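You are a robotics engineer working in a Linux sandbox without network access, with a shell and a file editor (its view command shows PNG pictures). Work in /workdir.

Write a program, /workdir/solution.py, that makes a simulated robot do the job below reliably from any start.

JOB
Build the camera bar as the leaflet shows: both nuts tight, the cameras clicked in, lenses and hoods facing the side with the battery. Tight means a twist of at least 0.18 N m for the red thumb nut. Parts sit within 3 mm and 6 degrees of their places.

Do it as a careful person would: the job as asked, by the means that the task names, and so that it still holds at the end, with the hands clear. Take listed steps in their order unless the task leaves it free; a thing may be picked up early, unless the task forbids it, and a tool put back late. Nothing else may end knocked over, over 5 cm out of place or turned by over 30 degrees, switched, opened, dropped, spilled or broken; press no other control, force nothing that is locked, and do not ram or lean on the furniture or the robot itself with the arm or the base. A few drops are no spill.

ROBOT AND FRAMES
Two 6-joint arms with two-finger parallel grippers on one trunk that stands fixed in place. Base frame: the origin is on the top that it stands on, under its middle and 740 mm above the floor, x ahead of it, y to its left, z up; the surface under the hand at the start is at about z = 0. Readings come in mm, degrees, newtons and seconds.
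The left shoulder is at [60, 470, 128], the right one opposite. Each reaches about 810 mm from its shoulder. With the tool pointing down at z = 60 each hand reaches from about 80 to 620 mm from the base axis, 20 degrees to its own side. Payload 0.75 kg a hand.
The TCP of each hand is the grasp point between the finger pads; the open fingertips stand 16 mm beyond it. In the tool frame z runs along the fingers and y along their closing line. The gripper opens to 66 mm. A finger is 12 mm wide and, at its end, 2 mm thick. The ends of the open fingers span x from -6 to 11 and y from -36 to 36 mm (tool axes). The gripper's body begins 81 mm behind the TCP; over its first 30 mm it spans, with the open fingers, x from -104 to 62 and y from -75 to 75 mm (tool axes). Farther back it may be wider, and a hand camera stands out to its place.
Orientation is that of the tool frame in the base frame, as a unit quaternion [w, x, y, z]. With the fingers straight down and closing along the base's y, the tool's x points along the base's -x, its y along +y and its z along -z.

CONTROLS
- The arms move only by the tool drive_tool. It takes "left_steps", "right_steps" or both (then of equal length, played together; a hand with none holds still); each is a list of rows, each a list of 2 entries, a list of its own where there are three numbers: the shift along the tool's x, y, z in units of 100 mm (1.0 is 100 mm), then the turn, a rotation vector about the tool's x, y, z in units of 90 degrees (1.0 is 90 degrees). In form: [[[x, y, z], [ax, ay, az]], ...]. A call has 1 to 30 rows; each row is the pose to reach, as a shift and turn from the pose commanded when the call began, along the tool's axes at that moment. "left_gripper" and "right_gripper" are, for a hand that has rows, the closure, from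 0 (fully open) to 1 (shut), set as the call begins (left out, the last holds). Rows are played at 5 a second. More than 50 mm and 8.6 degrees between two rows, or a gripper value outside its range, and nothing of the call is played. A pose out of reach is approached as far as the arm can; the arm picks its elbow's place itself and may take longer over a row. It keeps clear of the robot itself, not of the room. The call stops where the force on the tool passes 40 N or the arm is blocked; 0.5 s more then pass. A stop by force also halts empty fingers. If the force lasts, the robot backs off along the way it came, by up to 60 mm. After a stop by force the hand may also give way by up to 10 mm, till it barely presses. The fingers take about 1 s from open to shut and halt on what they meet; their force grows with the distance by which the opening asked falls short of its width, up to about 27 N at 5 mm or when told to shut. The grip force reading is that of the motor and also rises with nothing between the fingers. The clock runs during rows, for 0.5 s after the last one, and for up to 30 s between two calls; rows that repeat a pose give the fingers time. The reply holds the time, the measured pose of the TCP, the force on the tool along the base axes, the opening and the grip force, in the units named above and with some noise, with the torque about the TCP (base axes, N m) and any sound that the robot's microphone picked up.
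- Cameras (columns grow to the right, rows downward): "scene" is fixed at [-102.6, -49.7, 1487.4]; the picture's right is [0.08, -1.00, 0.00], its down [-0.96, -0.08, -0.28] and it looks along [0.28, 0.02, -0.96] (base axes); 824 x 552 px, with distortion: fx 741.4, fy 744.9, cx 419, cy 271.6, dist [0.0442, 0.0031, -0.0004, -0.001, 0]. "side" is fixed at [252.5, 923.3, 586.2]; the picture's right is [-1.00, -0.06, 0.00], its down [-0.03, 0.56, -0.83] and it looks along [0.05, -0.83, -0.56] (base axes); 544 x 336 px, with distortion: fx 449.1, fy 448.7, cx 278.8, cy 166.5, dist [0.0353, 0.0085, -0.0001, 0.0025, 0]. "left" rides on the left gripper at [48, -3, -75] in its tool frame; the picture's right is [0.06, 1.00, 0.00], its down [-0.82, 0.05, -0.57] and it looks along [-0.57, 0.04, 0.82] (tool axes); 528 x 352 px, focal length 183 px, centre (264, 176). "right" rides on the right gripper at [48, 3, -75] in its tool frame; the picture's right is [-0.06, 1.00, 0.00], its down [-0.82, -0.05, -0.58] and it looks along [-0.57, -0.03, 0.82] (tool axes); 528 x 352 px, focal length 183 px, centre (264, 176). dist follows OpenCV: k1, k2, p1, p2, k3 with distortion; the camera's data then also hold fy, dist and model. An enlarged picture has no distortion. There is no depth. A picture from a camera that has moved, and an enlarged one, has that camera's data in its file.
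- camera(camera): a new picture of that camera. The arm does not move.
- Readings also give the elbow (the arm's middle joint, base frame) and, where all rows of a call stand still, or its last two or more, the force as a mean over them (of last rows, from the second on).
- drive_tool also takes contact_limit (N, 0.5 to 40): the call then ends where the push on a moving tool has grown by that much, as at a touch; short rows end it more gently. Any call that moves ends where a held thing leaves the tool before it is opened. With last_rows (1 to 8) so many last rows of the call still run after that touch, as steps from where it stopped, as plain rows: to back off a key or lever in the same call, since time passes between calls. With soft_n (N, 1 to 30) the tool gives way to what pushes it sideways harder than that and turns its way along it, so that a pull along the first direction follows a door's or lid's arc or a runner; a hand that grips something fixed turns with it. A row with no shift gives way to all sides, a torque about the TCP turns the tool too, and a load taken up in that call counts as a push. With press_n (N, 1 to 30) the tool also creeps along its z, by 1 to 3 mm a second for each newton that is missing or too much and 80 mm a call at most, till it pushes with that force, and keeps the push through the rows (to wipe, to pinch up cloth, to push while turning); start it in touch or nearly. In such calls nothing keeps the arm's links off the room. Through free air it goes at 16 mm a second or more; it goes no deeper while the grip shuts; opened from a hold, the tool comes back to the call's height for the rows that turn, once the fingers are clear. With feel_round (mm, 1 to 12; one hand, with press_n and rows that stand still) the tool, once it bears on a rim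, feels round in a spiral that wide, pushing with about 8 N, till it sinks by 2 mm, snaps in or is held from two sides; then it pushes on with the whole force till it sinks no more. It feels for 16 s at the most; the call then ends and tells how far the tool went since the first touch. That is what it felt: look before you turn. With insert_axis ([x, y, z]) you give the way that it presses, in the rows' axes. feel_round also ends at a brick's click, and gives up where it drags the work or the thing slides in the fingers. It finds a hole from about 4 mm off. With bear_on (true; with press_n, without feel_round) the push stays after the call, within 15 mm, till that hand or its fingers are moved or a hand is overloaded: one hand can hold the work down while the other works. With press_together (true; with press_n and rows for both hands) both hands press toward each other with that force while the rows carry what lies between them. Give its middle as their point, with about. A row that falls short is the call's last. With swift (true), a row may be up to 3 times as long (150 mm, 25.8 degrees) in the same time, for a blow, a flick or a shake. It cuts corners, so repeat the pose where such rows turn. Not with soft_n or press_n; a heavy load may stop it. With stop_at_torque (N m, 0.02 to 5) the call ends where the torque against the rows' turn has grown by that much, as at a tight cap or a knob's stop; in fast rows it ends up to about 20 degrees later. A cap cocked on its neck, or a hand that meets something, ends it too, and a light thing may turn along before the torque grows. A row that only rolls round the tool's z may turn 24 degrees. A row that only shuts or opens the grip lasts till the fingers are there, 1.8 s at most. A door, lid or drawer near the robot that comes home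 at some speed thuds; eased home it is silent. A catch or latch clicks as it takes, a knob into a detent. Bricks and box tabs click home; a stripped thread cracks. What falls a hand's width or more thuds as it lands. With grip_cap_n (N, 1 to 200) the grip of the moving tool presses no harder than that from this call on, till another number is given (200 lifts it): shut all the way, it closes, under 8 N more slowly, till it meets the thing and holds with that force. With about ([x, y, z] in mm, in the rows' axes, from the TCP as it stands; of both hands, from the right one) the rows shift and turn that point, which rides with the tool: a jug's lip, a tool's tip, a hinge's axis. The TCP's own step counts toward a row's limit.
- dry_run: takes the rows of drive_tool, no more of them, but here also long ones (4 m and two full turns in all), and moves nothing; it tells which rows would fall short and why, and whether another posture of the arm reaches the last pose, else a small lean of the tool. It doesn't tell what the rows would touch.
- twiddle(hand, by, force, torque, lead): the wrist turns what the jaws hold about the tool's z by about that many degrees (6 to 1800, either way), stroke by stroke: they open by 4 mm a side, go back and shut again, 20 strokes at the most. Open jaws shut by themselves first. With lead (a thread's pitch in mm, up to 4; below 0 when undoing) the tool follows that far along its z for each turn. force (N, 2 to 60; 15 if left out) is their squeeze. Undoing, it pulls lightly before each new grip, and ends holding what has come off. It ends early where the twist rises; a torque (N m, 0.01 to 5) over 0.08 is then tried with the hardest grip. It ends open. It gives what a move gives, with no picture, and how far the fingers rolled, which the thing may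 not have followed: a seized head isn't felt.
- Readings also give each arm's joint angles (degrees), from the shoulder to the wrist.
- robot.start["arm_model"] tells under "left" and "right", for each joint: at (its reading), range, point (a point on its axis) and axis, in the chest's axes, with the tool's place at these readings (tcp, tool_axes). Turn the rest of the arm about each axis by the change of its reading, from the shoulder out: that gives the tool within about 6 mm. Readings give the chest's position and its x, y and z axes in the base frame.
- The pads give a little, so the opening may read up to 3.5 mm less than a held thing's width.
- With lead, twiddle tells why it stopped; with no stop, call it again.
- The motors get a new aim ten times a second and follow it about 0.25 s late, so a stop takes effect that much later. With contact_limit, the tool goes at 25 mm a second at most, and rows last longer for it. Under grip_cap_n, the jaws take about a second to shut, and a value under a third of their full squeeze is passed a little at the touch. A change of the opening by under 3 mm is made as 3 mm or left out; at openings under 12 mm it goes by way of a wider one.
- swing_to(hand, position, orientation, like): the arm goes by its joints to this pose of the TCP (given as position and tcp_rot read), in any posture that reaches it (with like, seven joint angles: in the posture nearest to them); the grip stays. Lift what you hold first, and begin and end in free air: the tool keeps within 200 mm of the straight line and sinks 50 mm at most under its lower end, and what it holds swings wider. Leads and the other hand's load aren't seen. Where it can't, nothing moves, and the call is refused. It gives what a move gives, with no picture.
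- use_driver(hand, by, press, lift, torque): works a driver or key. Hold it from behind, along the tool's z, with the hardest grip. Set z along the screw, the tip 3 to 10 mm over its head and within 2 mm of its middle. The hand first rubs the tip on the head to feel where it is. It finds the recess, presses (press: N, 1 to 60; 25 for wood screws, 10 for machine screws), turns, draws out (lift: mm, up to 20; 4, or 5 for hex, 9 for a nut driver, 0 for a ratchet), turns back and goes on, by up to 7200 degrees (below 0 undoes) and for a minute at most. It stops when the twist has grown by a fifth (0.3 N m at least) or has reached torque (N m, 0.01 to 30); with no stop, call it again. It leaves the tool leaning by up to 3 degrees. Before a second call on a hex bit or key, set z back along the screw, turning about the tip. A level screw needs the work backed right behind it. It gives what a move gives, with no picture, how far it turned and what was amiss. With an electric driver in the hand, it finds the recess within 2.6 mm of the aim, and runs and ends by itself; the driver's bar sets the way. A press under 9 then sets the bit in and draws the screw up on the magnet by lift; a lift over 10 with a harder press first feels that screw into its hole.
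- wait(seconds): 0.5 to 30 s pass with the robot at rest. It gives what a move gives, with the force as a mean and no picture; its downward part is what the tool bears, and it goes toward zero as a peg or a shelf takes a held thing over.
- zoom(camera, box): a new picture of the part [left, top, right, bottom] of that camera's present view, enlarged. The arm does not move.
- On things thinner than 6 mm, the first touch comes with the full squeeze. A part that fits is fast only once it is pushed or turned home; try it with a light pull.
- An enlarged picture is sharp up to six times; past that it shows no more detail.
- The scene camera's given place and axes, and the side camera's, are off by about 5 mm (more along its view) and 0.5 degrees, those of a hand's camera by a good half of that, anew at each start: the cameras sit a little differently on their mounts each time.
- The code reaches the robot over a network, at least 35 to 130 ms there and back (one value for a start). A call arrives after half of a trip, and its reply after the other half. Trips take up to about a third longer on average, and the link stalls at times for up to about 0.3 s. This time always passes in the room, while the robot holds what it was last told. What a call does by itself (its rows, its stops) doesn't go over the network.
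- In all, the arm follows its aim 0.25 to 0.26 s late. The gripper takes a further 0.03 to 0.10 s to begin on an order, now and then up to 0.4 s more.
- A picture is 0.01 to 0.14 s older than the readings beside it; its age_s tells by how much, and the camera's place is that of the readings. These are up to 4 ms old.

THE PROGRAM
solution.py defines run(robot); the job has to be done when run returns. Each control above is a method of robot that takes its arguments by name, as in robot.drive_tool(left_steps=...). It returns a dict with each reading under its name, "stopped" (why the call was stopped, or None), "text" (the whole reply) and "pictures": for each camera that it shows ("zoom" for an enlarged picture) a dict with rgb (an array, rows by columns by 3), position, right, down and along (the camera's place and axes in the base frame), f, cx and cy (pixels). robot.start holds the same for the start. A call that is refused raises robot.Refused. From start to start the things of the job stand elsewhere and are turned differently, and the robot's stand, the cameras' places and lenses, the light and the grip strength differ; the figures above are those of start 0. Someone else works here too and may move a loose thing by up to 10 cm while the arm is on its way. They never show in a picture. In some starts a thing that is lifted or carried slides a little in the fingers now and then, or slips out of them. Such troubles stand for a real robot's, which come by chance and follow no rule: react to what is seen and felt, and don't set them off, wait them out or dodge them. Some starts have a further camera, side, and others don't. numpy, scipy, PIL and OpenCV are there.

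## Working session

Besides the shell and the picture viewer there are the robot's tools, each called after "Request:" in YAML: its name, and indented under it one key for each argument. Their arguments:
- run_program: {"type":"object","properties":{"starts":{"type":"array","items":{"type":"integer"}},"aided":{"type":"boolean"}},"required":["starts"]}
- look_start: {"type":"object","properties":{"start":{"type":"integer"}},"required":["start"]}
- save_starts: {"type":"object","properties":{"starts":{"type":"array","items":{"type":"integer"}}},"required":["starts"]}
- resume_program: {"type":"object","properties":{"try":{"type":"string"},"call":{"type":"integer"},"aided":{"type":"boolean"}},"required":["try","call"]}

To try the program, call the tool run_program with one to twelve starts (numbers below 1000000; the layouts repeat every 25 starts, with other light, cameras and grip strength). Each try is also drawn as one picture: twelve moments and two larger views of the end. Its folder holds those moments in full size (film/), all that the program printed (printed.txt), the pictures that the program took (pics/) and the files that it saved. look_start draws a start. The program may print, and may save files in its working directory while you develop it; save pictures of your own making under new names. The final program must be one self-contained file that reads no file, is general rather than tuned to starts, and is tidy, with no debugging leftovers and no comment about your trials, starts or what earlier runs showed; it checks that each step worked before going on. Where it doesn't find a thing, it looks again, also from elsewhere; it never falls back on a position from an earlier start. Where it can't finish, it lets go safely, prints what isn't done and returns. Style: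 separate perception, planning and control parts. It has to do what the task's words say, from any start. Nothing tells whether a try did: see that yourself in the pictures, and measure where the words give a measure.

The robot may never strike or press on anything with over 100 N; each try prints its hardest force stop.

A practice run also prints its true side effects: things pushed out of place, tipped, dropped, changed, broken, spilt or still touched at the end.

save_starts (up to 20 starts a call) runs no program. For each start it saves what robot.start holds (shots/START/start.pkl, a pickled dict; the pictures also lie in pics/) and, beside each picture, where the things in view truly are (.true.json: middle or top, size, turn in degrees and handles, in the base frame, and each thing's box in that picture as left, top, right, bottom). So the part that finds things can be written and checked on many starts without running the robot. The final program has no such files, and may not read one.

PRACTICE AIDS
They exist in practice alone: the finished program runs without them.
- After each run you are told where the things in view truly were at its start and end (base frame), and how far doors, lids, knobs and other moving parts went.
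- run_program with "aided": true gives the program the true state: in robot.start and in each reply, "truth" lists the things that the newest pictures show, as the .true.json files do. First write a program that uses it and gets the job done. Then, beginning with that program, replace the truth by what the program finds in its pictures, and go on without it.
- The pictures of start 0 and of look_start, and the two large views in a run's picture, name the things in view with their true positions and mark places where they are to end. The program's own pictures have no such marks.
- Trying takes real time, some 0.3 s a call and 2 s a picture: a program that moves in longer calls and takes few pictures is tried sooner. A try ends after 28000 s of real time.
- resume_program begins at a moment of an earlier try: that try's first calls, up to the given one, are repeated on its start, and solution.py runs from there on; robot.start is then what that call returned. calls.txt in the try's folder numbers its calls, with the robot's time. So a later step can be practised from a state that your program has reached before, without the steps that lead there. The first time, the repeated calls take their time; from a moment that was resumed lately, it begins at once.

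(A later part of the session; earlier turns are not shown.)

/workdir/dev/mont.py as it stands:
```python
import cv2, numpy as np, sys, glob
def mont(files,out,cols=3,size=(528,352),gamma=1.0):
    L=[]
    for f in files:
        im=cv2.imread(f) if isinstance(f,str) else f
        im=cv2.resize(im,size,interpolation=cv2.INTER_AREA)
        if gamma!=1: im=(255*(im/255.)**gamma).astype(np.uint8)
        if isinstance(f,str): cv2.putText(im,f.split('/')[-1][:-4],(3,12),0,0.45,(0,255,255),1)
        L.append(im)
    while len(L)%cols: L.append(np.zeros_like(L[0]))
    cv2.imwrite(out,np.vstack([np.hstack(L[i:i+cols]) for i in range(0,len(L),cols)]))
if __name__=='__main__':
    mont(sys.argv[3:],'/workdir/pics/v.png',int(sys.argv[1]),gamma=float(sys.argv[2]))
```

```bash
cd /workdir && cat src/m_scout.py
```

```text
# ======================================================================================
# CONTROL: looking, to keep the world up to date
# ======================================================================================

class Scout:
    """Moves the cameras about, and enters what they show in the world and in the calibration."""

    STANDING = doubt_of(2.0, 2.0, 0.8, 0.3, 0.3, 1.0)
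    SLIDING = doubt_of(0.5, 0.5, 0.1, 0.15, 0.15, 0.4)

    def __init__(self, world, calibration, eyes, mover):
        self.world, self.calibration, self.eyes, self.mover = world, calibration, eyes, mover
        self.arms = mover.arms

    def calibrate(self):
        """Lets all cameras see the foot, and begins again if it has been moved meanwhile."""
        for _ in range(4):
            self.world.clear()
            self.search([FOOT])
            if not self.world.of(FOOT):
                raise Mishap("the foot is not to be found")
            foot = self.world.foot
            view = self.eyes.close("scene", apply(foot.pose, FOOT.shape.points), 30)
            before = Fit([view], FOOT.shape, foot.pose, doubt_of(5, 5, 10, 0.7, 0.7, 2))
            self.calibration.begin(foot.pose)
            self.calibration.add(view, before.pose, before.information)
            seen = [self.sight_foot(arm) for arm in self.arms.values()]
            self.clear_view()
            later = self.eyes.close("scene", apply(foot.pose, FOOT.shape.points), 30)
            later.pose = view.pose
            after = Fit([later], FOOT.shape, before.pose, doubt_of(5, 5, 0.5, 0.1, 0.1, 2))
            log("calibration", seen, before.score, after.score, gap_between(before.pose, after.pose), self.calibration.values)  # DEV
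            if all(seen) and after.score > 0.8 * before.score and is_near(before.pose, after.pose, 1.0, 0.5):
                self.world.clear()
                self.world.add(FOOT, self.calibration.foot())
                self.mover.margins = dict.fromkeys(HANDS, 0.0)
                return
        raise Failure("the cameras could not be calibrated on the foot")

    def sight_foot(self, arm, count=9):
        """Looks at the foot from postures that differ as much as they can; tells whether enough of them saw it."""
        self.mover.park(self.mover.other(arm))
        groups = [vantages(self.mover.router(arm), arm.mount, self.world.foot.middle, distances, 20, 65)
                  for distances in ((240, 360), (360, 600))]
        choices, far = np.vstack(groups), np.repeat([0, 1], [len(group) for group in groups])
        novelty, good = np.full(len(choices), 90.0), 0
        for _ in range(2 * count):
            index = self.mover.go_near(arm, choices, -60 * novelty + 1e4 * far * (good < 2))
            if index is None:
                break
            apart = np.linalg.norm((choices - choices[index]) * (1, 1.5, 1.5, 0.6, 1, 0.3), axis=1)
            novelty = np.minimum(novelty, apart)
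            wide, foot = self.eyes.wide(arm.hand), self.calibration.foot()
            doubt = self.calibration.foot_doubt(wide)
            rough = Fit.anywhere(wide, FOOT.shape, foot, doubt, count=12)
            close = self.eyes.close(arm.hand, apply(rough.pose, FOOT.shape.points))
            fit = Fit([close], FOOT.shape, foot, doubt, start=rough.pose)
            log("  foot", rough.score, fit.score, fit.seen, twist_between(foot, fit.pose))  # DEV
            keep_picture(close, [(FOOT.shape, fit.pose)], "cal")  # DEV
            if fit.score > 0.55 and fit.seen > 50:
                self.calibration.add(close, fit.pose, fit.information)
                good += 1
                if good == count:
                    break
        return good >= count - 3

    def clear_view(self):
        for arm in self.arms.values():
            self.mover.park(arm)

    def search(self, kinds):
        """Looks for the things of these kinds that the world lacks, from one place after another till it has them.

        Things that have been lost may lie anyhow; the more views fail to show them, the less clear they need be.
        """
        self.clear_view()
        scene, lost, surveys = self.eyes.table(), self.world.surveyed, []
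        if lost:
            self.review(scene)
        elif self.take_from(self.survey(scene, 0), kinds, 0.76):
            return
        for count, view in enumerate(itertools.chain([scene], self.hand_views())):
            surveys.append(self.survey(view, 2 if lost else 1))
            least = max(0.84 - 0.03 * count, 0.62) if lost else 0.76
            if any(self.take_from(survey, kinds, least) for survey in surveys):
                return
        self.world.doubted.clear()

    def survey(self, view, effort):
        return Survey(view, self.world.level_at, self.world.doubt_at, effort)

    def review(self, view):
        """Follows the build in the scene camera's view, and forgets the things that have left their places."""
        world, survey = self.world, self.survey(view, 0)
        shape, around = world.shape_of(world.built), view.around(world.foot.middle, 330, 1.4)
        for spread in (3, 15, 50):
            fit = Fit.anywhere(around, shape, world.foot.levelled, doubt_of(spread, spread, 1, 0.2, 0.2, spread / 4))
            log("  review build", fit.score, twist_between(world.foot.pose, fit.pose))  # DEV
            if fit.score > 0.5:
                world.move(world.built, fit.pose)
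                break
        for step in world.exposed:
            if self.is_gone(survey, step.thing):
                world.reopen(step)
        for step in world.steps:  # DEV
            if step.kind in (CRADLE, HOOD) and not step.thing and all(c.thing for c in step.carriers):  # DEV
                log("  absent?", self.is_gone(survey, Thing(step.kind, world.place_of(step), None)))  # DEV
        for thing in world.built:
            survey.take(thing.kind, thing.pose)
        for thing in set(world.loose(*PARTS)) - {arm.thing for arm in self.arms.values()}:
            mark = survey.examine(thing.kind, thing.levelled)[0]
            log("  review", thing.kind.name, mark)  # DEV
            if mark is not None and mark < 0.5:
                world.lose(thing)

    def is_gone(self, survey, thing):
        """Whether a survey shows neither the colour nor the edges of a part that was built in."""
        mark, others = survey.examine(thing.kind, thing.pose)[0], self.world.shapes_near(thing.middle, thing)
        fit = Fit([survey.plain.around(thing.middle, 70, 0.6)], thing.kind.shape, thing.pose, self.STANDING, others)
        log("  review built", thing.kind.name, mark, fit.score)  # DEV
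        return mark is not None and mark < 0.6 and fit.score < 0.55

    def hand_views(self):
        """Views from the hands all over the table, beginning near where things were missed."""
        points = list(itertools.product((330, 130, 520), (-480, -300, -100, 100, 300, 480)))
        misses = [place[:2] for kind, place in self.world.missed.items() if self.world.lacking([kind])]
        for x, y in sorted(points, key=lambda point: min((np.hypot(*(point - place)) for place in misses), default=0)):
            arm = self.arms["left" if y > 0 else "right"]
            self.mover.park(self.mover.other(arm))
            choices = vantages(self.mover.router(arm), arm.mount, np.array([x, y, 0.0]), (330, 420), 25)
            if self.mover.go_near(arm, choices, 2000 * arm.kinematics.forward(choices)[:, 2, 2]) is not None:
                yield self.eyes.wide(arm.hand)

    def take_from(self, survey, kinds, least):
        """Enters the missing things that earn a least mark in a survey; tells whether all are known now."""
        world = self.world
        for thing in world.things:
            survey.take(thing.kind, thing.pose)
        if survey.view.camera == "scene" and not world.of(LEAFLET):
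            world.side = max(world.side, survey.right_edge())
            world.add(LEAFLET, survey.leaflet())
        for group in ([FOOT, TRAY], PARTS):
            for kind, pose in survey.find(world.lacking(kind for kind in group if kind in kinds), least):
                thing = world.add(kind, pose)
                thing.familiar = not survey.effort
                beside = [other.kind for other in world.near(pose[:3, 3], 0)]
                if kind is UPRIGHT and pose[2, 2] > 0.99 and HOLDER not in beside:
                    world.add(HOLDER, pose)
                if survey.effort < 2:
                    thing.vote(votes_in(survey.plain, kind, pose) * {CAMERA: 1.0, HOOD: 0.5}.get(kind, 0.0))
        world.surveyed = world.surveyed or kinds != [FOOT]
        return not world.lacking(kind for kind in kinds if kind is not TRAY)

    def visit(self, thing):
        """Takes a hand over a loose thing, to find afresh how it lies; tells whether one got there."""
        for arm in self.mover.nearest_first(thing.middle):
            self.mover.park(self.mover.other(arm))
            choices = vantages(self.mover.router(arm), arm.mount, thing.middle, (170, 250), 15, 45)
            if not arm.thing and self.mover.go_near(arm, choices) is not None:
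                thing.familiar = False
                self.inspect(arm, thing)
                return True
        return False

    def inspect(self, arm, thing):
        """Finds a loose thing, and those round it, from where the hand stands."""
        kind, guess, wide = thing.kind, thing.levelled, self.eyes.wide(arm.hand)
        others = self.world.shapes_near(thing.middle, thing, *self.world.of(TRAY))
        close = self.eyes.close(arm.hand, apply(guess, kind.shape.points), 18 if thing.familiar else 35)
        views = [wide.around(thing.middle, np.linalg.norm(kind.size) + 30, 0.6), close]
        lie, level = Lie(views, kind, guess, thing.level is not None, others), self.world.level_under(thing)
        log("  inspect", kind.name, lie.fit.score, lie.fit.seen, twist_between(guess, lie.fit.pose))  # DEV
        if lie.fit.score < 0.65 or not thing.familiar:
            lie.reconsider(level)
        keep_picture(close, [(kind.shape, lie.fit.pose)], "see")  # DEV
        if not lie.convinces(thing.familiar) or self.world.overlaps(thing, lie.fit.pose):
            self.world.forget(thing)
            raise Mishap(f"the {kind.name} is not where it was")
        for holder in self.world.of(HOLDER) if kind is UPRIGHT and lie.fit.pose[2, 2] > 0.99 else ():
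            if np.linalg.norm(holder.pose[:3, 3] - thing.pose[:3, 3]) < 20:
                holder.pose = lie.fit.pose
        thing.found_at(lie.fit.pose, level if lie.flat else None)
        thing.vote(votes_in(close, kind, thing.pose, others) * (0.4 if kind is HOOD else 1.0))
        for other in set(self.world.near(thing.middle, 70)) & set(self.world.loose(TRAY, *PARTS)) - {thing}:
            around = self.world.shapes_near(other.middle, other)
            fit = Fit([wide], other.kind.shape, other.levelled, Lie.FLAT / 2, around)
            log("   neighbour", other.kind.name, fit.score, fit.seen, twist_between(other.pose, fit.pose))  # DEV
            if fit.score > 0.55 and fit.seen > 8:
                other.pose = fit.pose

    def find_held(self, arm, views):
        """Finds how the held thing sits in the hand; tells whether it has slid far."""
        thing, tool = arm.thing, views[0].tool
        guess, others = tool @ inverse(arm.grasp.pose), self.world.shapes_near(thing.middle, thing)
        fit = fit_pinched(views, thing.kind, guess, tool @ shift(*PINCH), others)
        log("  held", fit.score, fit.seen, twist_between(inverse(tool) @ guess, inverse(tool) @ fit.pose))  # DEV
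        if not shows(views[-1], thing.kind, fit):
            keep_picture(views[-1], [(thing.kind.shape, fit.pose)], "lost")  # DEV
            raise Mishap(f"the {thing.kind.name} is not where the hand should have it")
        thing.pose = fit.pose
        arm.grasp = Grasp(inverse(thing.pose) @ tool, arm.grasp.width)
        return not is_near(guess, fit.pose, 12, 14)

    def check_held(self, arm):
        """Looks at the held thing; tells the turn by which it has been taken for one of its lookalikes."""
        thing = arm.thing
        thing.pose = arm.pose @ inverse(arm.grasp.pose)
        views = [self.eyes.wide(arm.hand), self.eyes.close(arm.hand, apply(thing.pose, thing.kind.shape.points))]
        self.find_held(arm, views)
        keep_picture(views[-1], [(thing.kind.shape, thing.pose)], "held")  # DEV
        return self.vote_held(arm, views[-1], thing.pose)

    @staticmethod
    def vote_held(arm, view, pose):
        alike = arm.thing.vote(votes_in(view, arm.thing.kind, pose))
        arm.grasp.pose = inverse(alike) @ arm.grasp.pose
        return alike

    def show(self, arm):
        """Holds a thing up to the scene camera, a few times if need be, to see which way round it is."""
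        thing = arm.thing
        for _ in range(3):
            choices = showings(self.mover.router(arm), thing, arm.grasp, self.eyes.outlook("scene"))
            heights, strides = arm.kinematics.forward(choices)[:, 2, 3], Router.stride(choices, arm.joints)
            if self.mover.go_near(arm, choices, 2.0 * heights - 2.0 * np.minimum(strides, 200)) is None:
                break
            view = self.eyes.close("scene", apply(thing.pose, thing.kind.shape.points), 30)
            view.blockers = [(finger_shape(arm.opening), arm.pose)]
            views = [view.around(thing.middle, 80, 0.7), view]
            fit = Fit.closely(views, thing.kind.shape, thing.pose, doubt_of(5, 5, 4, 1, 1, 1))
            log("  shown", fit.score, twist_between(thing.pose, fit.pose))  # DEV
            keep_picture(view, [(thing.kind.shape, fit.pose)], "show")  # DEV
            self.vote_held(arm, view, fit.pose)
            if len(thing.options) == 1:
                break

    def find_build(self, views):
        """Finds the build, and then its bar and its foot apart, as the uprights have some play between them."""
        world = self.world
        others = world.shapes_near(world.foot.middle, *world.built, *world.of(TRAY, LEAFLET), within=280)
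        fit = Fit.closely(views, world.shape_of(world.built), world.foot.levelled, self.STANDING, others)
        log("  build", fit.score, fit.seen, twist_between(world.foot.pose, fit.pose))  # DEV
        if fit.score < 0.45:
            keep_picture(views[0], [(world.shape_of(world.built), fit.pose)], "lost")  # DEV
            raise Mishap("the foot is not where it was")
        world.move(world.built, fit.pose)
        bar = [thing for thing in world.built if thing.kind in (RAIL, NUT, CRADLE, CAMERA, HOOD)]
        if bar:
            self.refine(views, bar, world.of(UPRIGHT))
            self.refine(views, [thing for thing in world.built if thing.kind in (FOOT, RECORDER, BATTERY)])

    def refine(self, views, things, riders=()):
        """Follows things that may have slid a little together, and takes others along with them."""
        others = self.world.shapes_near(things[0].middle, *things, within=230)
        fit = Fit(views, self.world.shape_of(things), things[0].pose, self.SLIDING, others, (4, 3, 2))
        log("  refine", things[0].kind.name, len(things), fit.score, fit.seen, twist_between(things[0].pose, fit.pose))  # DEV
        if fit.score > 0.5:
            self.world.move([*things, *riders], fit.pose)

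    def find_stud(self, views, upright):
        """Follows an upright's stud, which has play in the rail's hole."""
        nuts = [(nut.kind.shape, nut.pose) for nut in self.world.of(NUT)]
        fit = Fit.closely(views, stud_shape(112), upright.pose, doubt_of(1.2, 1.2, 0.1, 0.05, 0.05, 0.05), nuts)
        log("  stud", fit.score, fit.seen, twist_between(upright.pose, fit.pose))  # DEV
        if fit.score > 0.45:
            upright.pose = fit.pose

    def site_views(self, arm, step):
        """A wide view, and close ones of where a step's part meets what carries it."""
        place, (a, b, _) = self.world.place_of(step), step.kind.size / 2
        if step.kind is RAIL:
            points = [[(x, 0, 0), (x, 0, 45)] for x in STUD_X]
        else:
            points = [list(itertools.product((-a, a), (-b, b), (0, step.depth + 30)))]
        return [self.eyes.wide(arm.hand)] + [self.eyes.close(arm.hand, apply(place, group)) for group in points]

    def take_aim(self, arm, step):
        """Finds the held part and what will carry it in the same pictures; tells the tool's pose that brings it in."""
        thing, views = arm.thing, self.site_views(arm, step)
        if self.find_held(arm, views):
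            raise Mishap(f"the {thing.kind.name} has slid in the hand")
        self.find_build(views)
        for carrier in step.carriers:
            if step.kind is NUT:
                self.find_stud(views, carrier.thing)
            else:
                self.refine(views, [carrier.thing])
        keep_picture(views[-1], [(thing.kind.shape, thing.pose), (self.world.shape_of(self.world.built), self.world.foot.pose)], "aim")  # DEV
        return thing.kind.alike(self.world.place_of(step) @ step.entry, thing.pose) @ arm.grasp.pose

    def find_at_place(self, arm, step, thing):
        """Finds a part that has been let go at its place; tells the twist by which it is off, in the place's axes."""
        views = self.site_views(arm, step)
        self.find_build(views)
        place = thing.kind.alike(self.world.place_of(step), thing.pose)
        others = self.world.shapes_near(thing.middle, thing)
        fits = [Fit.closely(views, thing.kind.shape, guess, doubt_of(1.5, 1.5, 3.0, 2.0, 2.0, 2.0), others)
                for guess in (place, nudged(place, twist_between(place, thing.pose) * 0.6))]
        fit = max(fits, key=lambda fit: fit.score)
        off = twist_between(np.eye(4), inverse(place) @ fit.pose)
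        log("  seat", fit.score, fit.seen, off)  # DEV
        keep_picture(views[-1], [(thing.kind.shape, fit.pose), (self.world.shape_of(self.world.built), self.world.foot.pose)], "seat")  # DEV
        if not shows(views[-1], thing.kind, fit):
            self.world.forget(thing)
            raise Mishap(f"the {thing.kind.name} is not at its place")
        thing.pose, thing.level = fit.pose, None
        return off
```

```bash
cd /workdir && cat src/e_survey.py
```

```text
# ======================================================================================
# PERCEPTION: finding things anywhere on the table
# ======================================================================================

def joined(tiles):
    """One picture from enlarged pictures of a camera that has not moved."""
    focal = tiles[0]["f"]
    corners = np.array([(np.array([(0, 0), tile["rgb"].shape[1::-1]]) - (tile["cx"], tile["cy"])) * focal / tile["f"]
                        for tile in tiles])
    low = corners[:, 0].min(axis=0)
    size = tuple(np.ceil(corners[:, 1].max(axis=0) - low).astype(int))
    total = np.zeros(size[::-1] + (4,), np.float32)
    for tile, corner in zip(tiles, corners[:, 0]):
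        scale = focal / tile["f"]
        ramp = np.minimum.outer(*(np.minimum(np.arange(n), np.arange(n)[::-1]) for n in tile["rgb"].shape[:2]))
        layers = (np.dstack([tile["rgb"], np.ones(ramp.shape)]) * ramp[..., None]).astype(np.float32)
        total += cv2.warpAffine(layers, np.column_stack([np.eye(2) * scale, corner - low + (scale - 1) / 2]), size)
    return dict(tiles[0], rgb=total[..., :3] / np.maximum(total[..., 3:], 1e-6), cx=-low[0], cy=-low[1])


def table_grid(step, z=0.0):
    """Points all over the table's top, or over it."""
    x, y = np.meshgrid(np.arange(-30, 730, step), np.arange(-660, 660, step), indexing="ij")
    return np.dstack([x, y, np.full(x.shape, z)])


class Plan:
    """What a view shows on one level, as if seen from straight above."""

    def __init__(self, view, step, z):
        self.points = table_grid(step, z)
        self.pixels, depth = view.project(self.points)
        self.known = view.inside(self.pixels) & (depth > 0)
        self.image = view.sample(self.pixels, cv2.GaussianBlur(view.image, (0, 0), 0.3 * step))


class Survey:
    """Finds things in one view by their outlines and colours; the wooden top tells what is grey in its light.

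    With effort 0 it expects them to lie as usual, with 1 in any way and also on the foot, with 2 askew as well.
    level_at tells what a thing would lie on at a point, and doubt_at what to take off a kind's mark there.
    """

    WOOD, DAYLIGHT = np.array([0.15, -0.44, 0.0]), np.array([-0.6, 0.8])
    ABOVE = View({"rgb": np.zeros((400, 400, 3)), "f": 1e4, "cx": 200, "cy": 200,
                  "right": X, "down": -Y, "along": -Z, "position": (0, 0, 1e4)})

    def __init__(self, view, level_at, doubt_at, effort=0):
        self.view, self.level_at, self.doubt_at, self.effort = copy.copy(view), level_at, doubt_at, effort
        self.plain, self.free, self.taken, self.marks = view, view.unblocked(2).astype(np.float32), [], {}
        plan = Plan(view, 10.0, 0.0)
        top = tints(plan.image[plan.known])
        top = top[top[:, 2] > 3.0]
        if len(top) < 50:
            raise Mishap("the table is not in view")
        self.grey = np.median(top[top[:, 1] < np.percentile(top[:, 1], 35)], axis=0) - self.WOOD

    def take(self, kind, pose):
        """Leaves what this thing covers out of further searches."""
        if any(other is kind and at is pose for other, at in self.taken):
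            return
        self.taken.append((kind, pose))
        if kind is not TRAY:
            self.view.blockers = self.view.blockers + [(kind.shape, pose)]
        if kind is not TRAY and not (kind is FOOT and self.effort):
            self.free[self.view.silhouette(kind.shape, pose, 2)] = 0

    def likeness(self, image, kind):
        """How well each pixel has a kind's hue, and its lightness."""
        red, blue, spread, _ = COLOURS[kind.colour]
        tint = tints(image) - self.grey
        off = tint[..., :2] - (red, blue)
        if red == 0:
            off -= np.clip(off @ self.DAYLIGHT, 0, 0.2)[..., None] * self.DAYLIGHT
        hue = np.exp(-0.5 * (off ** 2).sum(axis=-1) / spread ** 2)
        return hue.astype(np.float32), tint[..., 2].astype(np.float32)

    def candidates(self, kind, rest, count):
        """The poses at which the top of a kind that lies in some way suits the view best."""
        lying = kind.rests[rest]
        size = np.abs(lying[:3, :3]) @ kind.size
        outline = Contour(self.ABOVE, kind.shape, lying, spacing=np.clip(size[:2].max() / 10, 4, 14))
        points = apply(lying, outline.points)
        step, height = 2.0 if size.max() < 150 else 3.5, np.median(points[:, 2])
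        plan = Plan(self.view, step, height + 2)
        layers = np.pad(EdgeMap(plan.image, 1).layers[:, 1:-1, 1:-1], ((0, 0), (70, 70), (70, 70)))
        hue, light = self.likeness(plan.image, kind)
        colour = 0.8 * hue + np.float32({"white": 0.25, "metal": 0.25, "dark": -0.1}.get(kind.colour, 0)) * light
        rows, columns = hue.shape
        offsets = np.indices((2 * int(np.hypot(*size[:2]) / 2 / step) + 9,) * 2).transpose(1, 2, 0)
        offsets = (offsets - offsets.mean()) * step
        best, best_yaw = np.full(hue.shape, -1.0), np.zeros(hue.shape)
        period = 360 if kind is FOOT else 90 if abs(size[0] - size[1]) < 1 else 180
        for yaw in np.arange(0, period, np.clip(600 / size[:2].max(), 3, 15)):
            spin = turn(2, yaw)[:2, :2]
            normals = (outline.normal * (1, -1)) @ spin.T
            directions = np.round(np.arctan2(normals[:, 0], normals[:, 1]) * 8 / np.pi).astype(int) % 8
            total = np.zeros(hue.shape, np.float32)
            for (row, column), layer, weight in zip((points[:, :2] @ spin.T / step).round().astype(int) + 70,
                                                    directions, outline.weight / outline.weight.sum()):
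                total += np.float32(weight) * layers[layer, row:row + rows, column:column + columns]
            outside = (np.abs(offsets @ spin) - size[:2] / 2).max(axis=-1)
            within, ring = outside < -1, (outside > 1) & (outside < 4 * step)
            kernel = (within / within.sum() - ring / ring.sum()).astype(np.float32)
            total += cv2.filter2D(colour, -1, kernel)
            best_yaw[total > best] = yaw
            best = np.maximum(best, total)
        best = np.where(plan.known, (best + 0.3 * cv2.blur(hue, (9, 9))) * self.view.sample(plan.pixels, self.free), 0)
        found = []
        while len(found) < count and best.max() > 0.35:
            row, column = np.unravel_index(best.argmax(), best.shape)
            level = self.level_at(plan.points[row, column]) if kind in PARTS else 0.0
            x, y, _ = self.view.on_level(plan.pixels[row, column], level + height)
            found.append(kind.resting(rest, x, y, level, best_yaw[row, column]))
            cv2.circle(best, (int(column), int(row)), int(0.6 * size[:2].min() / step) + 5, 0.0, -1)
        return found

    def examine(self, kind, pose):
        """A mark for a kind near a pose (None if that place is hidden), and the pose that earns it."""
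        scale = np.linalg.norm(kind.size)
        view = self.view.around(apply(pose, kind.middle), 0.6 * scale + 30, 0.45 + scale / 400)
        if self.effort < 2:
            fit = Fit([view], kind.shape, pose, doubt_of(6, 6, 0.2, 0.05, 0.05, 6), reaches=(7, 4, 2.5))
        else:
            fit = Fit.anywhere(view, kind.shape, shift(z=5) @ pose, doubt_of(7, 7, 4, 12, 12, 10), count=4)
        free = self.view.sample(self.view.project(view.on_level(np.indices(view.size).T, 0.0))[0], self.free) > 0.9
        body = Shape().block((-10, -10, 99), (10, 10, 100)) if kind is UPRIGHT and pose[2, 2] > 0.9 else kind.shape
        whole = view.silhouette(body, fit.pose, -1)
        ring = view.silhouette(body, fit.pose, 9) & ~view.silhouette(body, fit.pose, 2) & free
        if (whole & free).sum() <= 0.4 * whole.sum() or not ring.any():
            return None, pose
        hue, light = self.likeness(view.image, kind)
        stands_out = np.median(light[whole & free]) - np.median(light[ring]) - COLOURS[kind.colour][3]
        hue, hue_around = hue[whole & free].mean(), hue[ring].mean()
        mark = fit.score * min(hue / 0.45, 1) * np.clip(1 + 1.5 * stands_out, 0, 1) + 0.3 * (hue - hue_around)
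        return mark + (0.2 if kind in (NUT, TRAY) else 0.12 if kind is UPRIGHT else 0.0), fit.pose

    def marked(self, kind, count, rests):
        """Marks and poses for a kind that lies in one of these ways, the best first."""
        marked = []
        for rest in rests:
            for pose in self.candidates(kind, rest, count + 5):
                middle = apply(pose, kind.middle)
                turned = shift(*middle) @ turn(2, 180) @ shift(*-middle) @ pose
                marked += [self.examine(kind, guess) for guess in ([pose, turned] if kind in (FOOT, HOOD) else [pose])]
        marked = [(mark - self.doubt_at(kind, apply(pose, kind.middle)), pose)
                  for mark, pose in marked if mark is not None]
        return sorted(marked, key=lambda entry: -entry[0])

    def has_room(self, kind, pose):
        rivals = [other.boxes.at(at) for other, at in self.taken if other in (PARTS if kind in PARTS else (FOOT, TRAY))]
        return all(kind.boxes.at(pose).clearance(boxes) > (-3 if self.effort < 2 else -6) for boxes in rivals)

    def find(self, wanted, least):
        """(kind, pose) pairs for up to so many things of each wanted kind that earn a least mark, best first."""
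        found = []
        for bar, kind in itertools.product((0.92, least), wanted):
            missing = wanted[kind] - sum(other is kind for other, _ in found)
            if missing > 0 and kind not in self.marks:
                self.marks[kind] = self.marked(kind, missing, list(kind.rests)[:None if self.effort else kind.usual])
            for mark, pose in self.marks.get(kind, ()):
                if mark > bar and missing > 0 and self.has_room(kind, pose):
                    found.append((kind, pose))
                    log("  found", kind.name, round(mark, 2), apply(pose, kind.middle), pose[2, :3].round(1))  # DEV
                    self.take(kind, pose)
                    missing -= 1
        return found

    def right_edge(self):
        """How far to the right the wooden top reaches at least, up to the wall; zero if the view does not tell."""
        plan = Plan(self.view, 4.0, 0.0)
        seen = plan.known & (self.view.sample(plan.pixels, self.free) > 0.9)
        wood = seen & (np.linalg.norm((tints(plan.image) - self.grey - self.WOOD)[..., :2], axis=-1) < 0.17)
        first = wood.argmax(axis=1)
        edges = -plan.points[0, first, 1]
        edges = edges[wood.any(axis=1) & seen[np.arange(len(first)), np.maximum(first - 3, 0)] & (edges > 550)]
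        return np.percentile(edges, 25) if len(edges) > 25 else 0.0

    def leaflet(self):
        """The pose of the leaflet, which leans back and faces the robot from the far side of the table."""
        view = self.view.around(np.array([560.0, 0, 100]), 520, 2.8)
        fit = Fit.anywhere(view, LEAFLET.shape, shift(500), doubt_of(50, 70, 4, 0.3, 0.5, 2), count=8)
        log("  leaflet", fit.score, fit.pose[:3, 3])  # DEV
        if fit.score < 0.55:
            raise Mishap("the leaflet is not to be seen")
        self.take(LEAFLET, fit.pose)
        return fit.pose
```

```bash
cd /workdir && python3 dev/mont.py 2 2 runs/051_start122/dbg/0283_see.jpg runs/051_start122/dbg/0422_see.jpg runs/051_start122/dbg/0232_see.jpg  runs/051_start122/dbg/0252_see.jpg; grep -h -B6 -A1 "colour \[" runs/04[5-9]*/log.txt runs/051*/log.txt | grep -E "inspect|colour|own edges|MISHAP" | cut -c1-110 | paste -sd' ' | sed 's/ *[0-9]* *inspect/\ninspect/g' | sed -E 's/\[[-0-9. ]{25,}\]//' | grep upright | cut -c1-170 | head -50
```

```text
inspect upright 0.86 117.20   236    colour [-0.01 -0.04 0.54]  236    own edges 0.85 45.39
inspect upright 0.68 39.17   232    colour [0.14 -0.16 0.6]  232    own edges 0.69 7.34
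inspect upright 0.74 33.59   252    colour [0.13 -0.14 0.51]  252    own edges 0.29 3.00
inspect upright 0.77 60.09   283    colour [0.16 -0.15 -0.34]  283 MISHAP the upright is not where it was
inspect upright 0.39 56.86   346    colour [0.24 -0.44 -0.09]  346 MISHAP the upright is not where it was
inspect upright 0.43 49.20   385    colour [0.08 -0.03 0]  385 MISHAP the upright is not where it was
inspect upright 0.75 51.12   422    colour [0.09 -0.06 0.92]  422    own edges 0.79 17.85
```

View /workdir/pics/v.png

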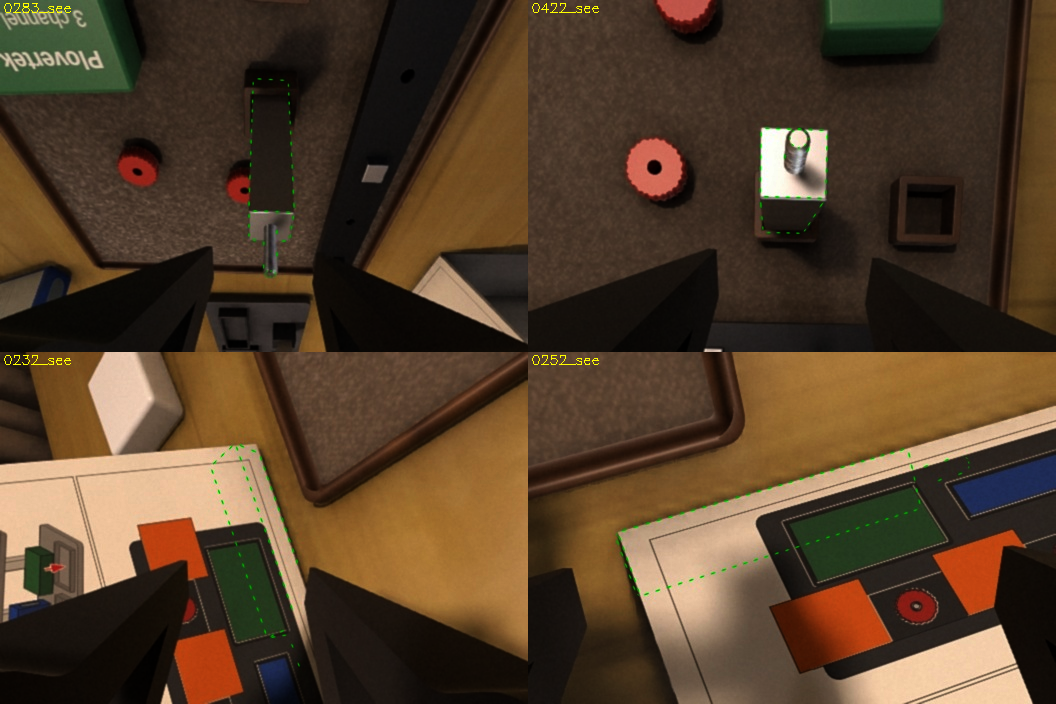

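```bash
cd /workdir && grep -n "^class Lie" -A125 src/c_vision.py | cut -d- -f2- ; grep -n "def forget" -B12 -A32 src/f_world.py | cut -d- -f2-
```

```text
262:class Lie:
    """How a loose thing lies in some views: the fit of its shape, and whether that is flat on its level or askew.

    expected tells that it lies much as it was guessed to.
    """

    FLAT = doubt_of(4.0, 4.0, 0.6, 0.25, 0.25, 4.0)
    ASKEW = doubt_of(4.0, 4.0, 6.0, 10.0, 10.0, 6.0)

    def __init__(self, views, kind, guess, flat, others):
        self.views, self.kind, self.others, self.flat, self.expected = views, kind, others, flat, True
        self.fit = Fit.closely(views, kind.shape, guess, self.FLAT if flat else self.ASKEW / 4, others)

    def reconsider(self, level):
        """Tries all ways in which the thing could lie there, and takes one that suits clearly better."""
        base = np.r_[apply(self.fit.pose, self.kind.middle)[:2], level]
        for flat, doubt in ((True, self.FLAT), (False, self.ASKEW)):
            starts = self.likely_ways(base, flat)[:14]
            rough = [Fit(self.views[:1], self.kind.shape, start, doubt, self.others, (7, 5, 3, 2)) for start in starts]
            fits = [Fit(self.views, self.kind.shape, starts[k], doubt, self.others, start=rough[k].pose)
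                    for k in np.argsort([-fit.merit for fit in rough])[:5]]
            best = max(fits, key=lambda fit: fit.merit, default=self.fit)
            log("  reconsidered", flat, self.fit.score, self.fit.merit, best.score, best.merit, best.pose[2, :3])  # DEV
            if best.merit > self.fit.merit + (1.5 + 0.02 * best.seen) * (-1 if flat and not self.flat else 1):
                self.fit, self.flat, self.expected = best, flat, False
        if self.kind in ENDS:
            end, length = ENDS[self.kind]
            fits = [Fit(self.views, self.kind.shape, pose, self.FLAT / 4, self.others)
                    for pose in (self.fit.pose, self.fit.pose @ shift(z=length) @ turn(0, 180))]
            ends = [Fit(self.views, end, fit.pose, self.FLAT / 25, (), (4, 2)) for fit in fits]
            merits = [fit.seen * (fit.score - 0.27) for fit in ends]
            log("  ends", fits[0].score, fits[1].score, *merits)  # DEV
            if fits[1].score > fits[0].score - 0.15 and merits[1] > merits[0] + 0.5:
                self.fit = fits[1]

    def convinces(self, familiar):
        """Whether the thing is there; as many a box suits some way to lie, a new one has to show its colour too."""
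        view, kind, fit = self.views[-1], self.kind, self.fit
        if familiar and self.expected:
            return shows(view, kind, fit)
        return fit.score > (0.45 if kind is NUT else 0.6) and coloured(view, kind, fit.pose) and self.has_own_edges()

    def has_own_edges(self):
        """Whether the close view shows the thing's edges also where known things have none."""
        view = self.views[-1]
        contour = Contour(view, self.kind.shape, self.fit.pose, self.others).search(view, 2)
        weight = contour.weight.copy()
        for shape, pose in self.others:
            known = Contour(view, shape, pose, spacing=6.0).pixels
            weight[np.linalg.norm(contour.pixels[:, None] - known, axis=-1).min(axis=1, initial=np.inf) < 8] = 0.0
        share = contour.match(view, self.fit.pose, 1.0)[1] @ weight / (weight.sum() + 2.0)
        log("   own edges", share, weight.sum())  # DEV
        return share > (0.3 if self.kind is NUT else 0.45)

    def likely_ways(self, base, flat):
        """For each way to lie and each half turn, the pose near a point that suits the wide view, the best first."""
        view, kind, random = self.views[0], self.kind, np.random.default_rng(0)
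        edges, reach = EdgeMap(view.image, 3), min(10 + kind.size.max() / 7, 28)
        slides = np.array(list(itertools.product(*[np.arange(-reach, reach, 2.5)] * 2, (0,) if flat else (0, 12))))
        leans = [np.eye(4)] + [turn(axis, angle) for axis in (0, 1) for angle in (-22, 22, 45) if not flat]
        found = []
        for rest, lean, yaws in itertools.product(kind.rests, leans, np.arange(0, 360, 10).reshape(2, -1)):
            tried = []
            for spin in (turn(2, yaw) @ lean @ LYING[rest] for yaw in yaws):
                pose = shift(*base + kind.height(spin) / 2 * Z) @ spin @ shift(*-kind.middle)
                contour = Contour(view, kind.shape, pose, self.others)
                some = random.permutation(len(contour.points))[:50]
                if len(some) > 5:
                    pixels = view.project(apply(pose, contour.points[some]) + slides[:, None])[0]
                    scores = edges.score(pixels, contour.normal[some], contour.weight[some])
                    tried.append((scores.max(), shift(*slides[scores.argmax()]) @ pose))
            found += sorted(tried, key=lambda entry: -entry[0])[:1]
        return [pose for _, pose in sorted(found, key=lambda entry: -entry[0])]


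def fit_pinched(views, kind, guess, pinch, others):
    """The fit of a thing between the finger pads, where it can slide along them and turn about their closing line."""
    def fit_near(pose, slide, swing):
        lever = np.eye(6)
        lever[:3, 3:] = np.radians(np.cross(np.eye(3), pose[:3, 3] - pinch[:3, 3])).T
        doubt = lever @ doubt_in(pinch, slide, 0.8, slide, 0.7, swing, 0.7) @ lever.T
        return Fit.closely(views, kind.shape, pose, doubt, others)

    fit = fit_near(guess, 2.0, 3.0)
    if fit.score > 0.64:
        return fit
    swung = [pinch @ turn(1, angle) @ inverse(pinch) @ guess for angle in (-36, -18, 0, 18, 36)]
    slid = max((fit_near(pose, 9.0, 7.0) for pose in swung), key=lambda fit: fit.merit)
    log("  slid?", fit.score, slid.score, slid.seen, twist_between(guess, slid.pose))  # DEV
    return slid if slid.score > max(fit.score + 0.08, 0.62) else fit


def tints(image):
    """Redness, blueness and lightness on a logarithmic scale."""
    red, green, blue = np.moveaxis(np.log(image + 4.0), -1, 0)
    return np.stack([red - green, blue - green, (red + green + blue) / 3], axis=-1)


def coloured(view, kind, pose):
    """Whether what a view shows within a kind's outline could be its colour."""
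    tint, free = tints(view.image), view.unblocked(0)
    body = tint[view.silhouette(kind.shape, pose, -2) & free]
    ring = tint[view.silhouette(kind.shape, pose, 22) & ~view.silhouette(kind.shape, pose, 4) & free]
    if not len(body) or not len(ring):
        return False
    seen = np.median(body, axis=0) - Z * np.median(ring[:, 2])
    log("   colour", seen)  # DEV
    return all(low < value < high for value, (low, high) in zip(seen, CLOSE_COLOURS[kind.colour]))


def shows(view, kind, fit):
    """Whether a fit is good enough to be a thing of its kind; a knurled nut may be told by its redness instead."""
    if kind is not NUT or fit.score > 0.62:
        return fit.score > 0.5
    redness, body = tints(view.image)[..., 0], view.silhouette(kind.shape, fit.pose, -2) & view.unblocked(0)
    return fit.score > 0.2 and body.any() and (redness[body] > np.percentile(redness, 20) + 0.3).mean() > 0.7


def tints_on_face(view, pose, points, normal, others):
    """The tints at those points of a face that a view shows from well in front, with nothing in their way."""
    points = apply(pose, points + normal)
    pixels, depth = view.project(points)
    facing = unit(view.pose[:3, 3] - points) @ (pose[:3, :3] @ normal) > 0.3
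    return tints(view.sample(pixels))[facing & (depth > 0) & view.inside(pixels, 3) & ~view.hidden(points, others)]


        middle, flat = apply(pose, kind.middle), np.abs(pose[2, :3]).max() > 0.998
        level = 0.0 if kind in (FOOT, TRAY, LEAFLET) else self.level_at(middle) if flat else None
        self.things.append(Thing(kind, pose, level))
        self.side = max(self.side, -middle[1] + 50)
        self.far = max(self.far, pose[0, 3] + 200 if kind is LEAFLET else middle[0] + 45)
        return self.things[-1]

    def lose(self, thing):
        self.things.remove(thing)
        if thing.familiar:
            self.missed[thing.kind] = thing.middle

83:    def forget(self, thing):
        self.lose(thing)
        self.doubted.append(thing)

    def doubt_at(self, kind, point):
        """What speaks against a thing at a point: vain looks there, a loss far from it, or the foot without a loss."""
        letdowns = sum(thing.kind is kind and np.linalg.norm(thing.middle - point) < 15 for thing in self.doubted)
        away = np.hypot(*(self.missed.get(kind, point) - point)[:2])
        on_foot = kind not in self.missed and self.level_at(point) > TRAY_FLOOR
        return 0.15 * (letdowns + np.clip(away / 150 - 0.8, 0, 1) + on_foot)

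    def lacking(self, kinds):
        """How many things are yet to be found of each of these kinds that is not complete."""
        return {kind: kind.count - len(self.of(kind)) for kind in kinds if len(self.of(kind)) < kind.count}

    @property
    def foot(self):
        return self.of(FOOT)[0]

    @property
    def built(self):
        return [self.foot] + [step.thing for step in self.steps if step.thing]

    @property
    def next_step(self):
        return next((step for step in self.steps if not step.fast), None)

    @property
    def exposed(self):
        """The steps whose parts are only put on, with nothing on them yet, so that they could be knocked off."""
        covered = [carrier for step in self.steps if step.thing for carrier in step.carriers]
        return [step for step in self.steps
                if step.thing and (step.kind in (CRADLE, HOOD) or not step.fast) and step not in covered]
```

```bash
cd /workdir && grep -nE "MISHAP" -B14 -A3 runs/051_start109/log.txt | grep -vE "review" | cut -c1-150 | head -90; echo ======; grep -nE "MISHAP" -B16 -A3 runs/051_start106/log.txt | grep -vE "review" | cut -c1-150 | head -60
```

```text
123- 150   inspect camera 0.83 98.22 [1.17 -0.54 1.2 0.24 0.07 0.18]
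124- 150    lenses [0.01 -0.18 0.03]
125- 150    lenses [-0.3 -0 -0.09]
126- 150    neighbour tray 0.80 50.98 [-0.11 0.81 0.63 0.07 0.33 0.81]
127- 150   plan hood [222.29 -524.19 13.5] right cost 10.9 relay tilt 25/22 end [230 -80 0] w 58.8
128- 150   travel right [6 -12 131 -14 82 3] 3
129- 154   inspect hood 0.84 135.26 [0.93 1.61 0.62 -0.15 -0.21 -0.2]
130- 154    neighbour tray 0.71 74.08 [0.92 1.8 0.06 -0.06 0.08 0.5]
131- 154   plan hood [223.17 -522.54 14.12] right cost 11.0 relay tilt 25/22 end [230 -80 0] w 58.8
132- 157   inspect hood 0.85 139.53 [0.08 -0.1 0.52 -0.22 -0.1 -0]
133- 157    neighbour tray 0.67 43.73 [0.92 -0.53 0.08 0.05 0.01 -0.48]
134- 158    settle [-1.39 -0.69 -1.11 -0.16 0.05 0.09]
135- 159    settle [-0.73 -0.48 0.38 -0.14 0.05 0.06]
136- 160   grip 61.40 58.80 [0.44 -0 -0.41 0.19 0.01 -0.19]
137: 160 MISHAP the fingers did not shut on the hood 
138- 163   travel right [8 -5 35 0 30 0] 2
--
792- 805   refine foot 1 0.80 209.25 [-0.05 0.02 -0.13 -0.1 -0.05 -0.08]
793- 805   seat 0.84 146.44 [0.49 -0.75 -0.09 -0.44 0.1 0.58]
794- 805 == checkpoint hood sim 1640 s, real 2052 s, cpu 249 s
795- 805   plan hood [223.22 -522.59 14.02] right cost 10.0 last tilt 14/4 end [139 10 175] w 58.8
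796- 805   travel right [7 -32 143 -14 73 2] 3
797- 809   inspect hood 0.77 167.49 [-0.4 0.83 0.42 -0.23 -0.12 -0.3]
798- 809    neighbour tray 0.72 61.68 [-0.66 0.81 0.88 0.26 0.49 0.23]
799- 809   plan hood [222.79 -521.7 13.92] right cost 10.2 last tilt 14/4 end [139 10 175] w 58.8
800- 812   inspect hood 0.82 169.71 [-0.09 0.14 0.73 -0.26 -0.16 -0.06]
801- 812    wall 0 1023 0.30 0.38 0.26
802- 812    neighbour tray 0.64 52.82 [-0.16 -0.93 0.48 -0.13 -0.09 -0.24]
803- 813    settle [-1.48 2.64 -4.53 0.74 0.79 -0.03]
804- 814    settle [-2.17 3.75 -3.85 0.94 0.81 -0.11]
805- 816   grip 62.30 58.80 [3.5 -3.05 3.71 -0.66 -0.92 0.58]
806: 816 MISHAP the fingers did not shut on the hood 
807- 819   travel right [8 -5 35 0 30 0] 2
======
631- 738    lenses [-0.21 -0.11 -0.11]
632- 738    lenses [-0.02 -0.13 -0.27]
633- 738    neighbour hood 0.81 34.47 [-0.3 -0.13 -0.2 -0.06 -0.02 0.12]
634- 738    neighbour tray 0.73 50.91 [-0.88 1.89 0.02 0.12 -0.03 0.27]
635- 739    settle [0.91 0.03 -0.81 0.37 -0.14 -0.04]
636- 740   grip 61.00 62.00 [-0.92 -0.07 0.34 -0.27 0.06 0.1]
637- 743   held 0.84 94.54 [0.24 -1.2 -0.74 0.53 -0.48 0.03]
638- 743    lenses [-0.48 0.01 -0.42]
639- 743    lenses [-0.02 -0.43 -0.12]
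640- 743   travel right [49 -5 49 50 16 120] 3
641- 746   shown 0.85 [3.17 3.69 8.98 0.41 -0.72 -0.18]
642- 746    lenses [1.63 1.62 1.76]
643- 746    lenses [-0.03 0 0]
644- 746   plan camera [278.37 -145.2 777.72] None
645- 746   travel right [83 -6 131 0 56 83] 2
646- 751   drawn back 0 [0.61 2.5 4.64 0.66 -0.14 0.4]
647: 751 MISHAP the camera could not be used as it was held 
648- 753   travel right [8 -5 35 0 30 0] 3
```

```bash
cd /workdir && sed -n '807,860p' runs/051_start109/log.txt | grep -v review | cut -c1-150; python3 dev/mont.py 2 2 runs/051_start109/dbg/0154_see.jpg runs/051_start109/dbg/0157_see.jpg runs/051_start109/dbg/0809_see.jpg  runs/051_start109/dbg/0812_see.jpg; grep -h "   grip " runs/04[0-9]*/log.txt runs/051*/log.txt | awk '{printf "%s %.1f\n",$4,$3-$4}' | sort -n -k1 -k2 | awk '{a[$1]=a[$1]" "$2} END{for(k in a){n=split(a[k],v," "); print k, n, "min",v[1],v[2],v[3],"med",v[int(n/2)+1],"max",v[n-3],v[n-2],v[n-1],v[n]}}' | sort -n
```

```text
 819   travel right [8 -5 35 0 30 0] 2
 830   absent? True
 830 == checkpoint hood sim 1676 s, real 2093 s, cpu 253 s
 830   plan hood [222.67 -521.5 14.23] right cost 11.0 relay tilt 25/22 end [330 -260 4] w 58.8
 830   travel right [7 -12 131 -14 82 5] 2
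 834   inspect hood 0.85 134.45 [2.06 2.71 0.47 -0.18 -0.24 2.24]
 834    neighbour tray 0.71 75.92 [0.97 0.82 0.19 -0.14 -0.24 0.24]
 834   plan hood [224.68 -518.75 13.97] right cost 8.9 relay tilt 44/45 end [330 -260 4] w 58.8
 834   travel right [-1 13 115 -9 96 -10] 2
 838   inspect hood 0.82 158.51 [0.08 -0.17 0.39 0.02 -0.31 -0.13]
 838    wall 1 4504 0.25 0.37 1.87
 838    neighbour tray 0.81 61.01 [2.31 -1.17 0.24 -0.04 0.02 -0.43]
 838   plan hood [224.68 -518.92 13.89] right cost 7.5 relay tilt 44/45 end [330 -260 4] w 58.8
 841   inspect hood 0.77 154.00 [0.06 -0.14 0.52 -0.05 -0.22 0.11]
 841    wall 1 2216 0.18 0.37 1.74
 841    neighbour tray 0.69 45.16 [-0.41 -0.8 -0.05 0.09 0.04 -0.11]
 842    settle [-0.85 -0.63 0.87 -0.31 -0.05 0.16]
 843   grip 58.20 58.80 [0.4 -0.12 -0.88 0.24 0.14 -0.14]
 846   held 0.86 110.84 [-0.36 0.74 0.52 -0.08 -0.09 -0.11]
 846   travel right [40 15 89 8 54 -119] 3
 849   shown 0.73 [6.13 -1.7 -6.73 -0.3 -0.08 -0.13]
 849    wall 1 5944 -0.06 0.45 0.45
 849   plan hood [423.92 -127.07 130.16] right cost 5.1 relay tilt -/45 end [330 -260 4] w 58.8
 849   travel right [14 14 118 46 70 49] 3
 854   held 0.87 113.67 [0.05 -0.06 -0.16 0.09 -0.37 0.08]
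 858   drawn back 1 [0.08 -0.67 -0.12 -0.02 -0.32 0.26]
 860   inspect hood 0.75 158.54 [0.07 0.73 0.35 -0.2 -0.16 -0.08]
 860    wall 1 3329 0.38 0.16 2.50
 860    neighbour tray 0.82 109.97 [-1.83 0.63 -1.74 -0.02 0.02 0.04]
 860   plan hood [329.61 -259.9 17.85] right cost 0.3 last tilt 0/0 end [138 10 176] w 58.8
 860   travel right [39 1 111 -1 68 99] 3
 864   inspect hood 0.86 140.41 [-0.03 0.17 0.45 -0.28 -0.13 0.04]
 864    wall 0 1965 0.41 0.36 0.37
 864    neighbour tray 0.78 100.43 [0.32 -0.14 0.34 -0.1 -0.02 0.2]
 864   plan hood [329.55 -259.66 17.95] right cost 0.3 last tilt 0/0 end [138 10 176] w 58.8
 867   inspect hood 0.86 144.49 [-0.01 -0.36 0.16 -0.31 -0.14 -0.03]
 867    wall 0 3394 0.44 0.44 0.09
 867    neighbour tray 0.72 104.40 [0.39 -0.61 0.02 0.24 -0.02 -0.1]
 868    settle [0.9 0.35 -0.22 -0.08 -0.08 -0.18]
 869   grip 58.20 58.80 [-1.13 -0.56 -0.16 0.03 0.16 0.17]
 872   held 0.85 150.28 [-0.8 0.57 0.48 -0.27 -0.28 -0.3]
 872    wall 0 6714 0.47 0.48 -0.21
 872   travel right [81 28 49 -1 103 -17] 3
 874 == checkpoint over hood sim 1752 s, real 2168 s, cpu 259 s
 876   held 0.82 150.42 [-0.12 -0.01 0.11 0.03 -0.14 0.03]
 876   build 0.69 319.48 [-0.04 -0.21 0.33 0.1 -0.09 0.14]
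 876   refine rail 11 0.70 279.36 [-0.07 0.21 0.02 0.26 0.06 0.05]
20.00 71 min -1.0 -1.0 -1.0 med -0.8 max -0.6 -0.6 -0.6 -0.6
25.50 85 min -25.5 -2.5 -2.4 med -1.4 max -0.7 -0.5 -0.5 -0.4
28.00 56 min -1.1 -1.0 -0.5 med -0.4 max -0.2 -0.2 -0.2 -0.2
34.80 107 min -0.9 -0.8 -0.7 med -0.5 max -0.3 -0.2 -0.2 -0.2
36.00 47 min -22.5 -22.5 -22.5 med -0.4 max -0.3 -0.3 -0.2 -0.2
50.00 44 min -0.9 -0.8 -0.8 med -0.7 max -0.5 -0.5 -0.5 -0.4
52.00 230 min -1.1 -1.1 -1.1 med -1.0 max -0.8 -0.8 -0.5 -0.3
58.80 133 min -0.8 -0.8 -0.8 med -0.7 max 2.2 2.3 2.6 3.5
62.00 17 min -1.1 -1.1 -1.1 med -1.0 max -0.9 -0.9 -0.8 -0.8
```

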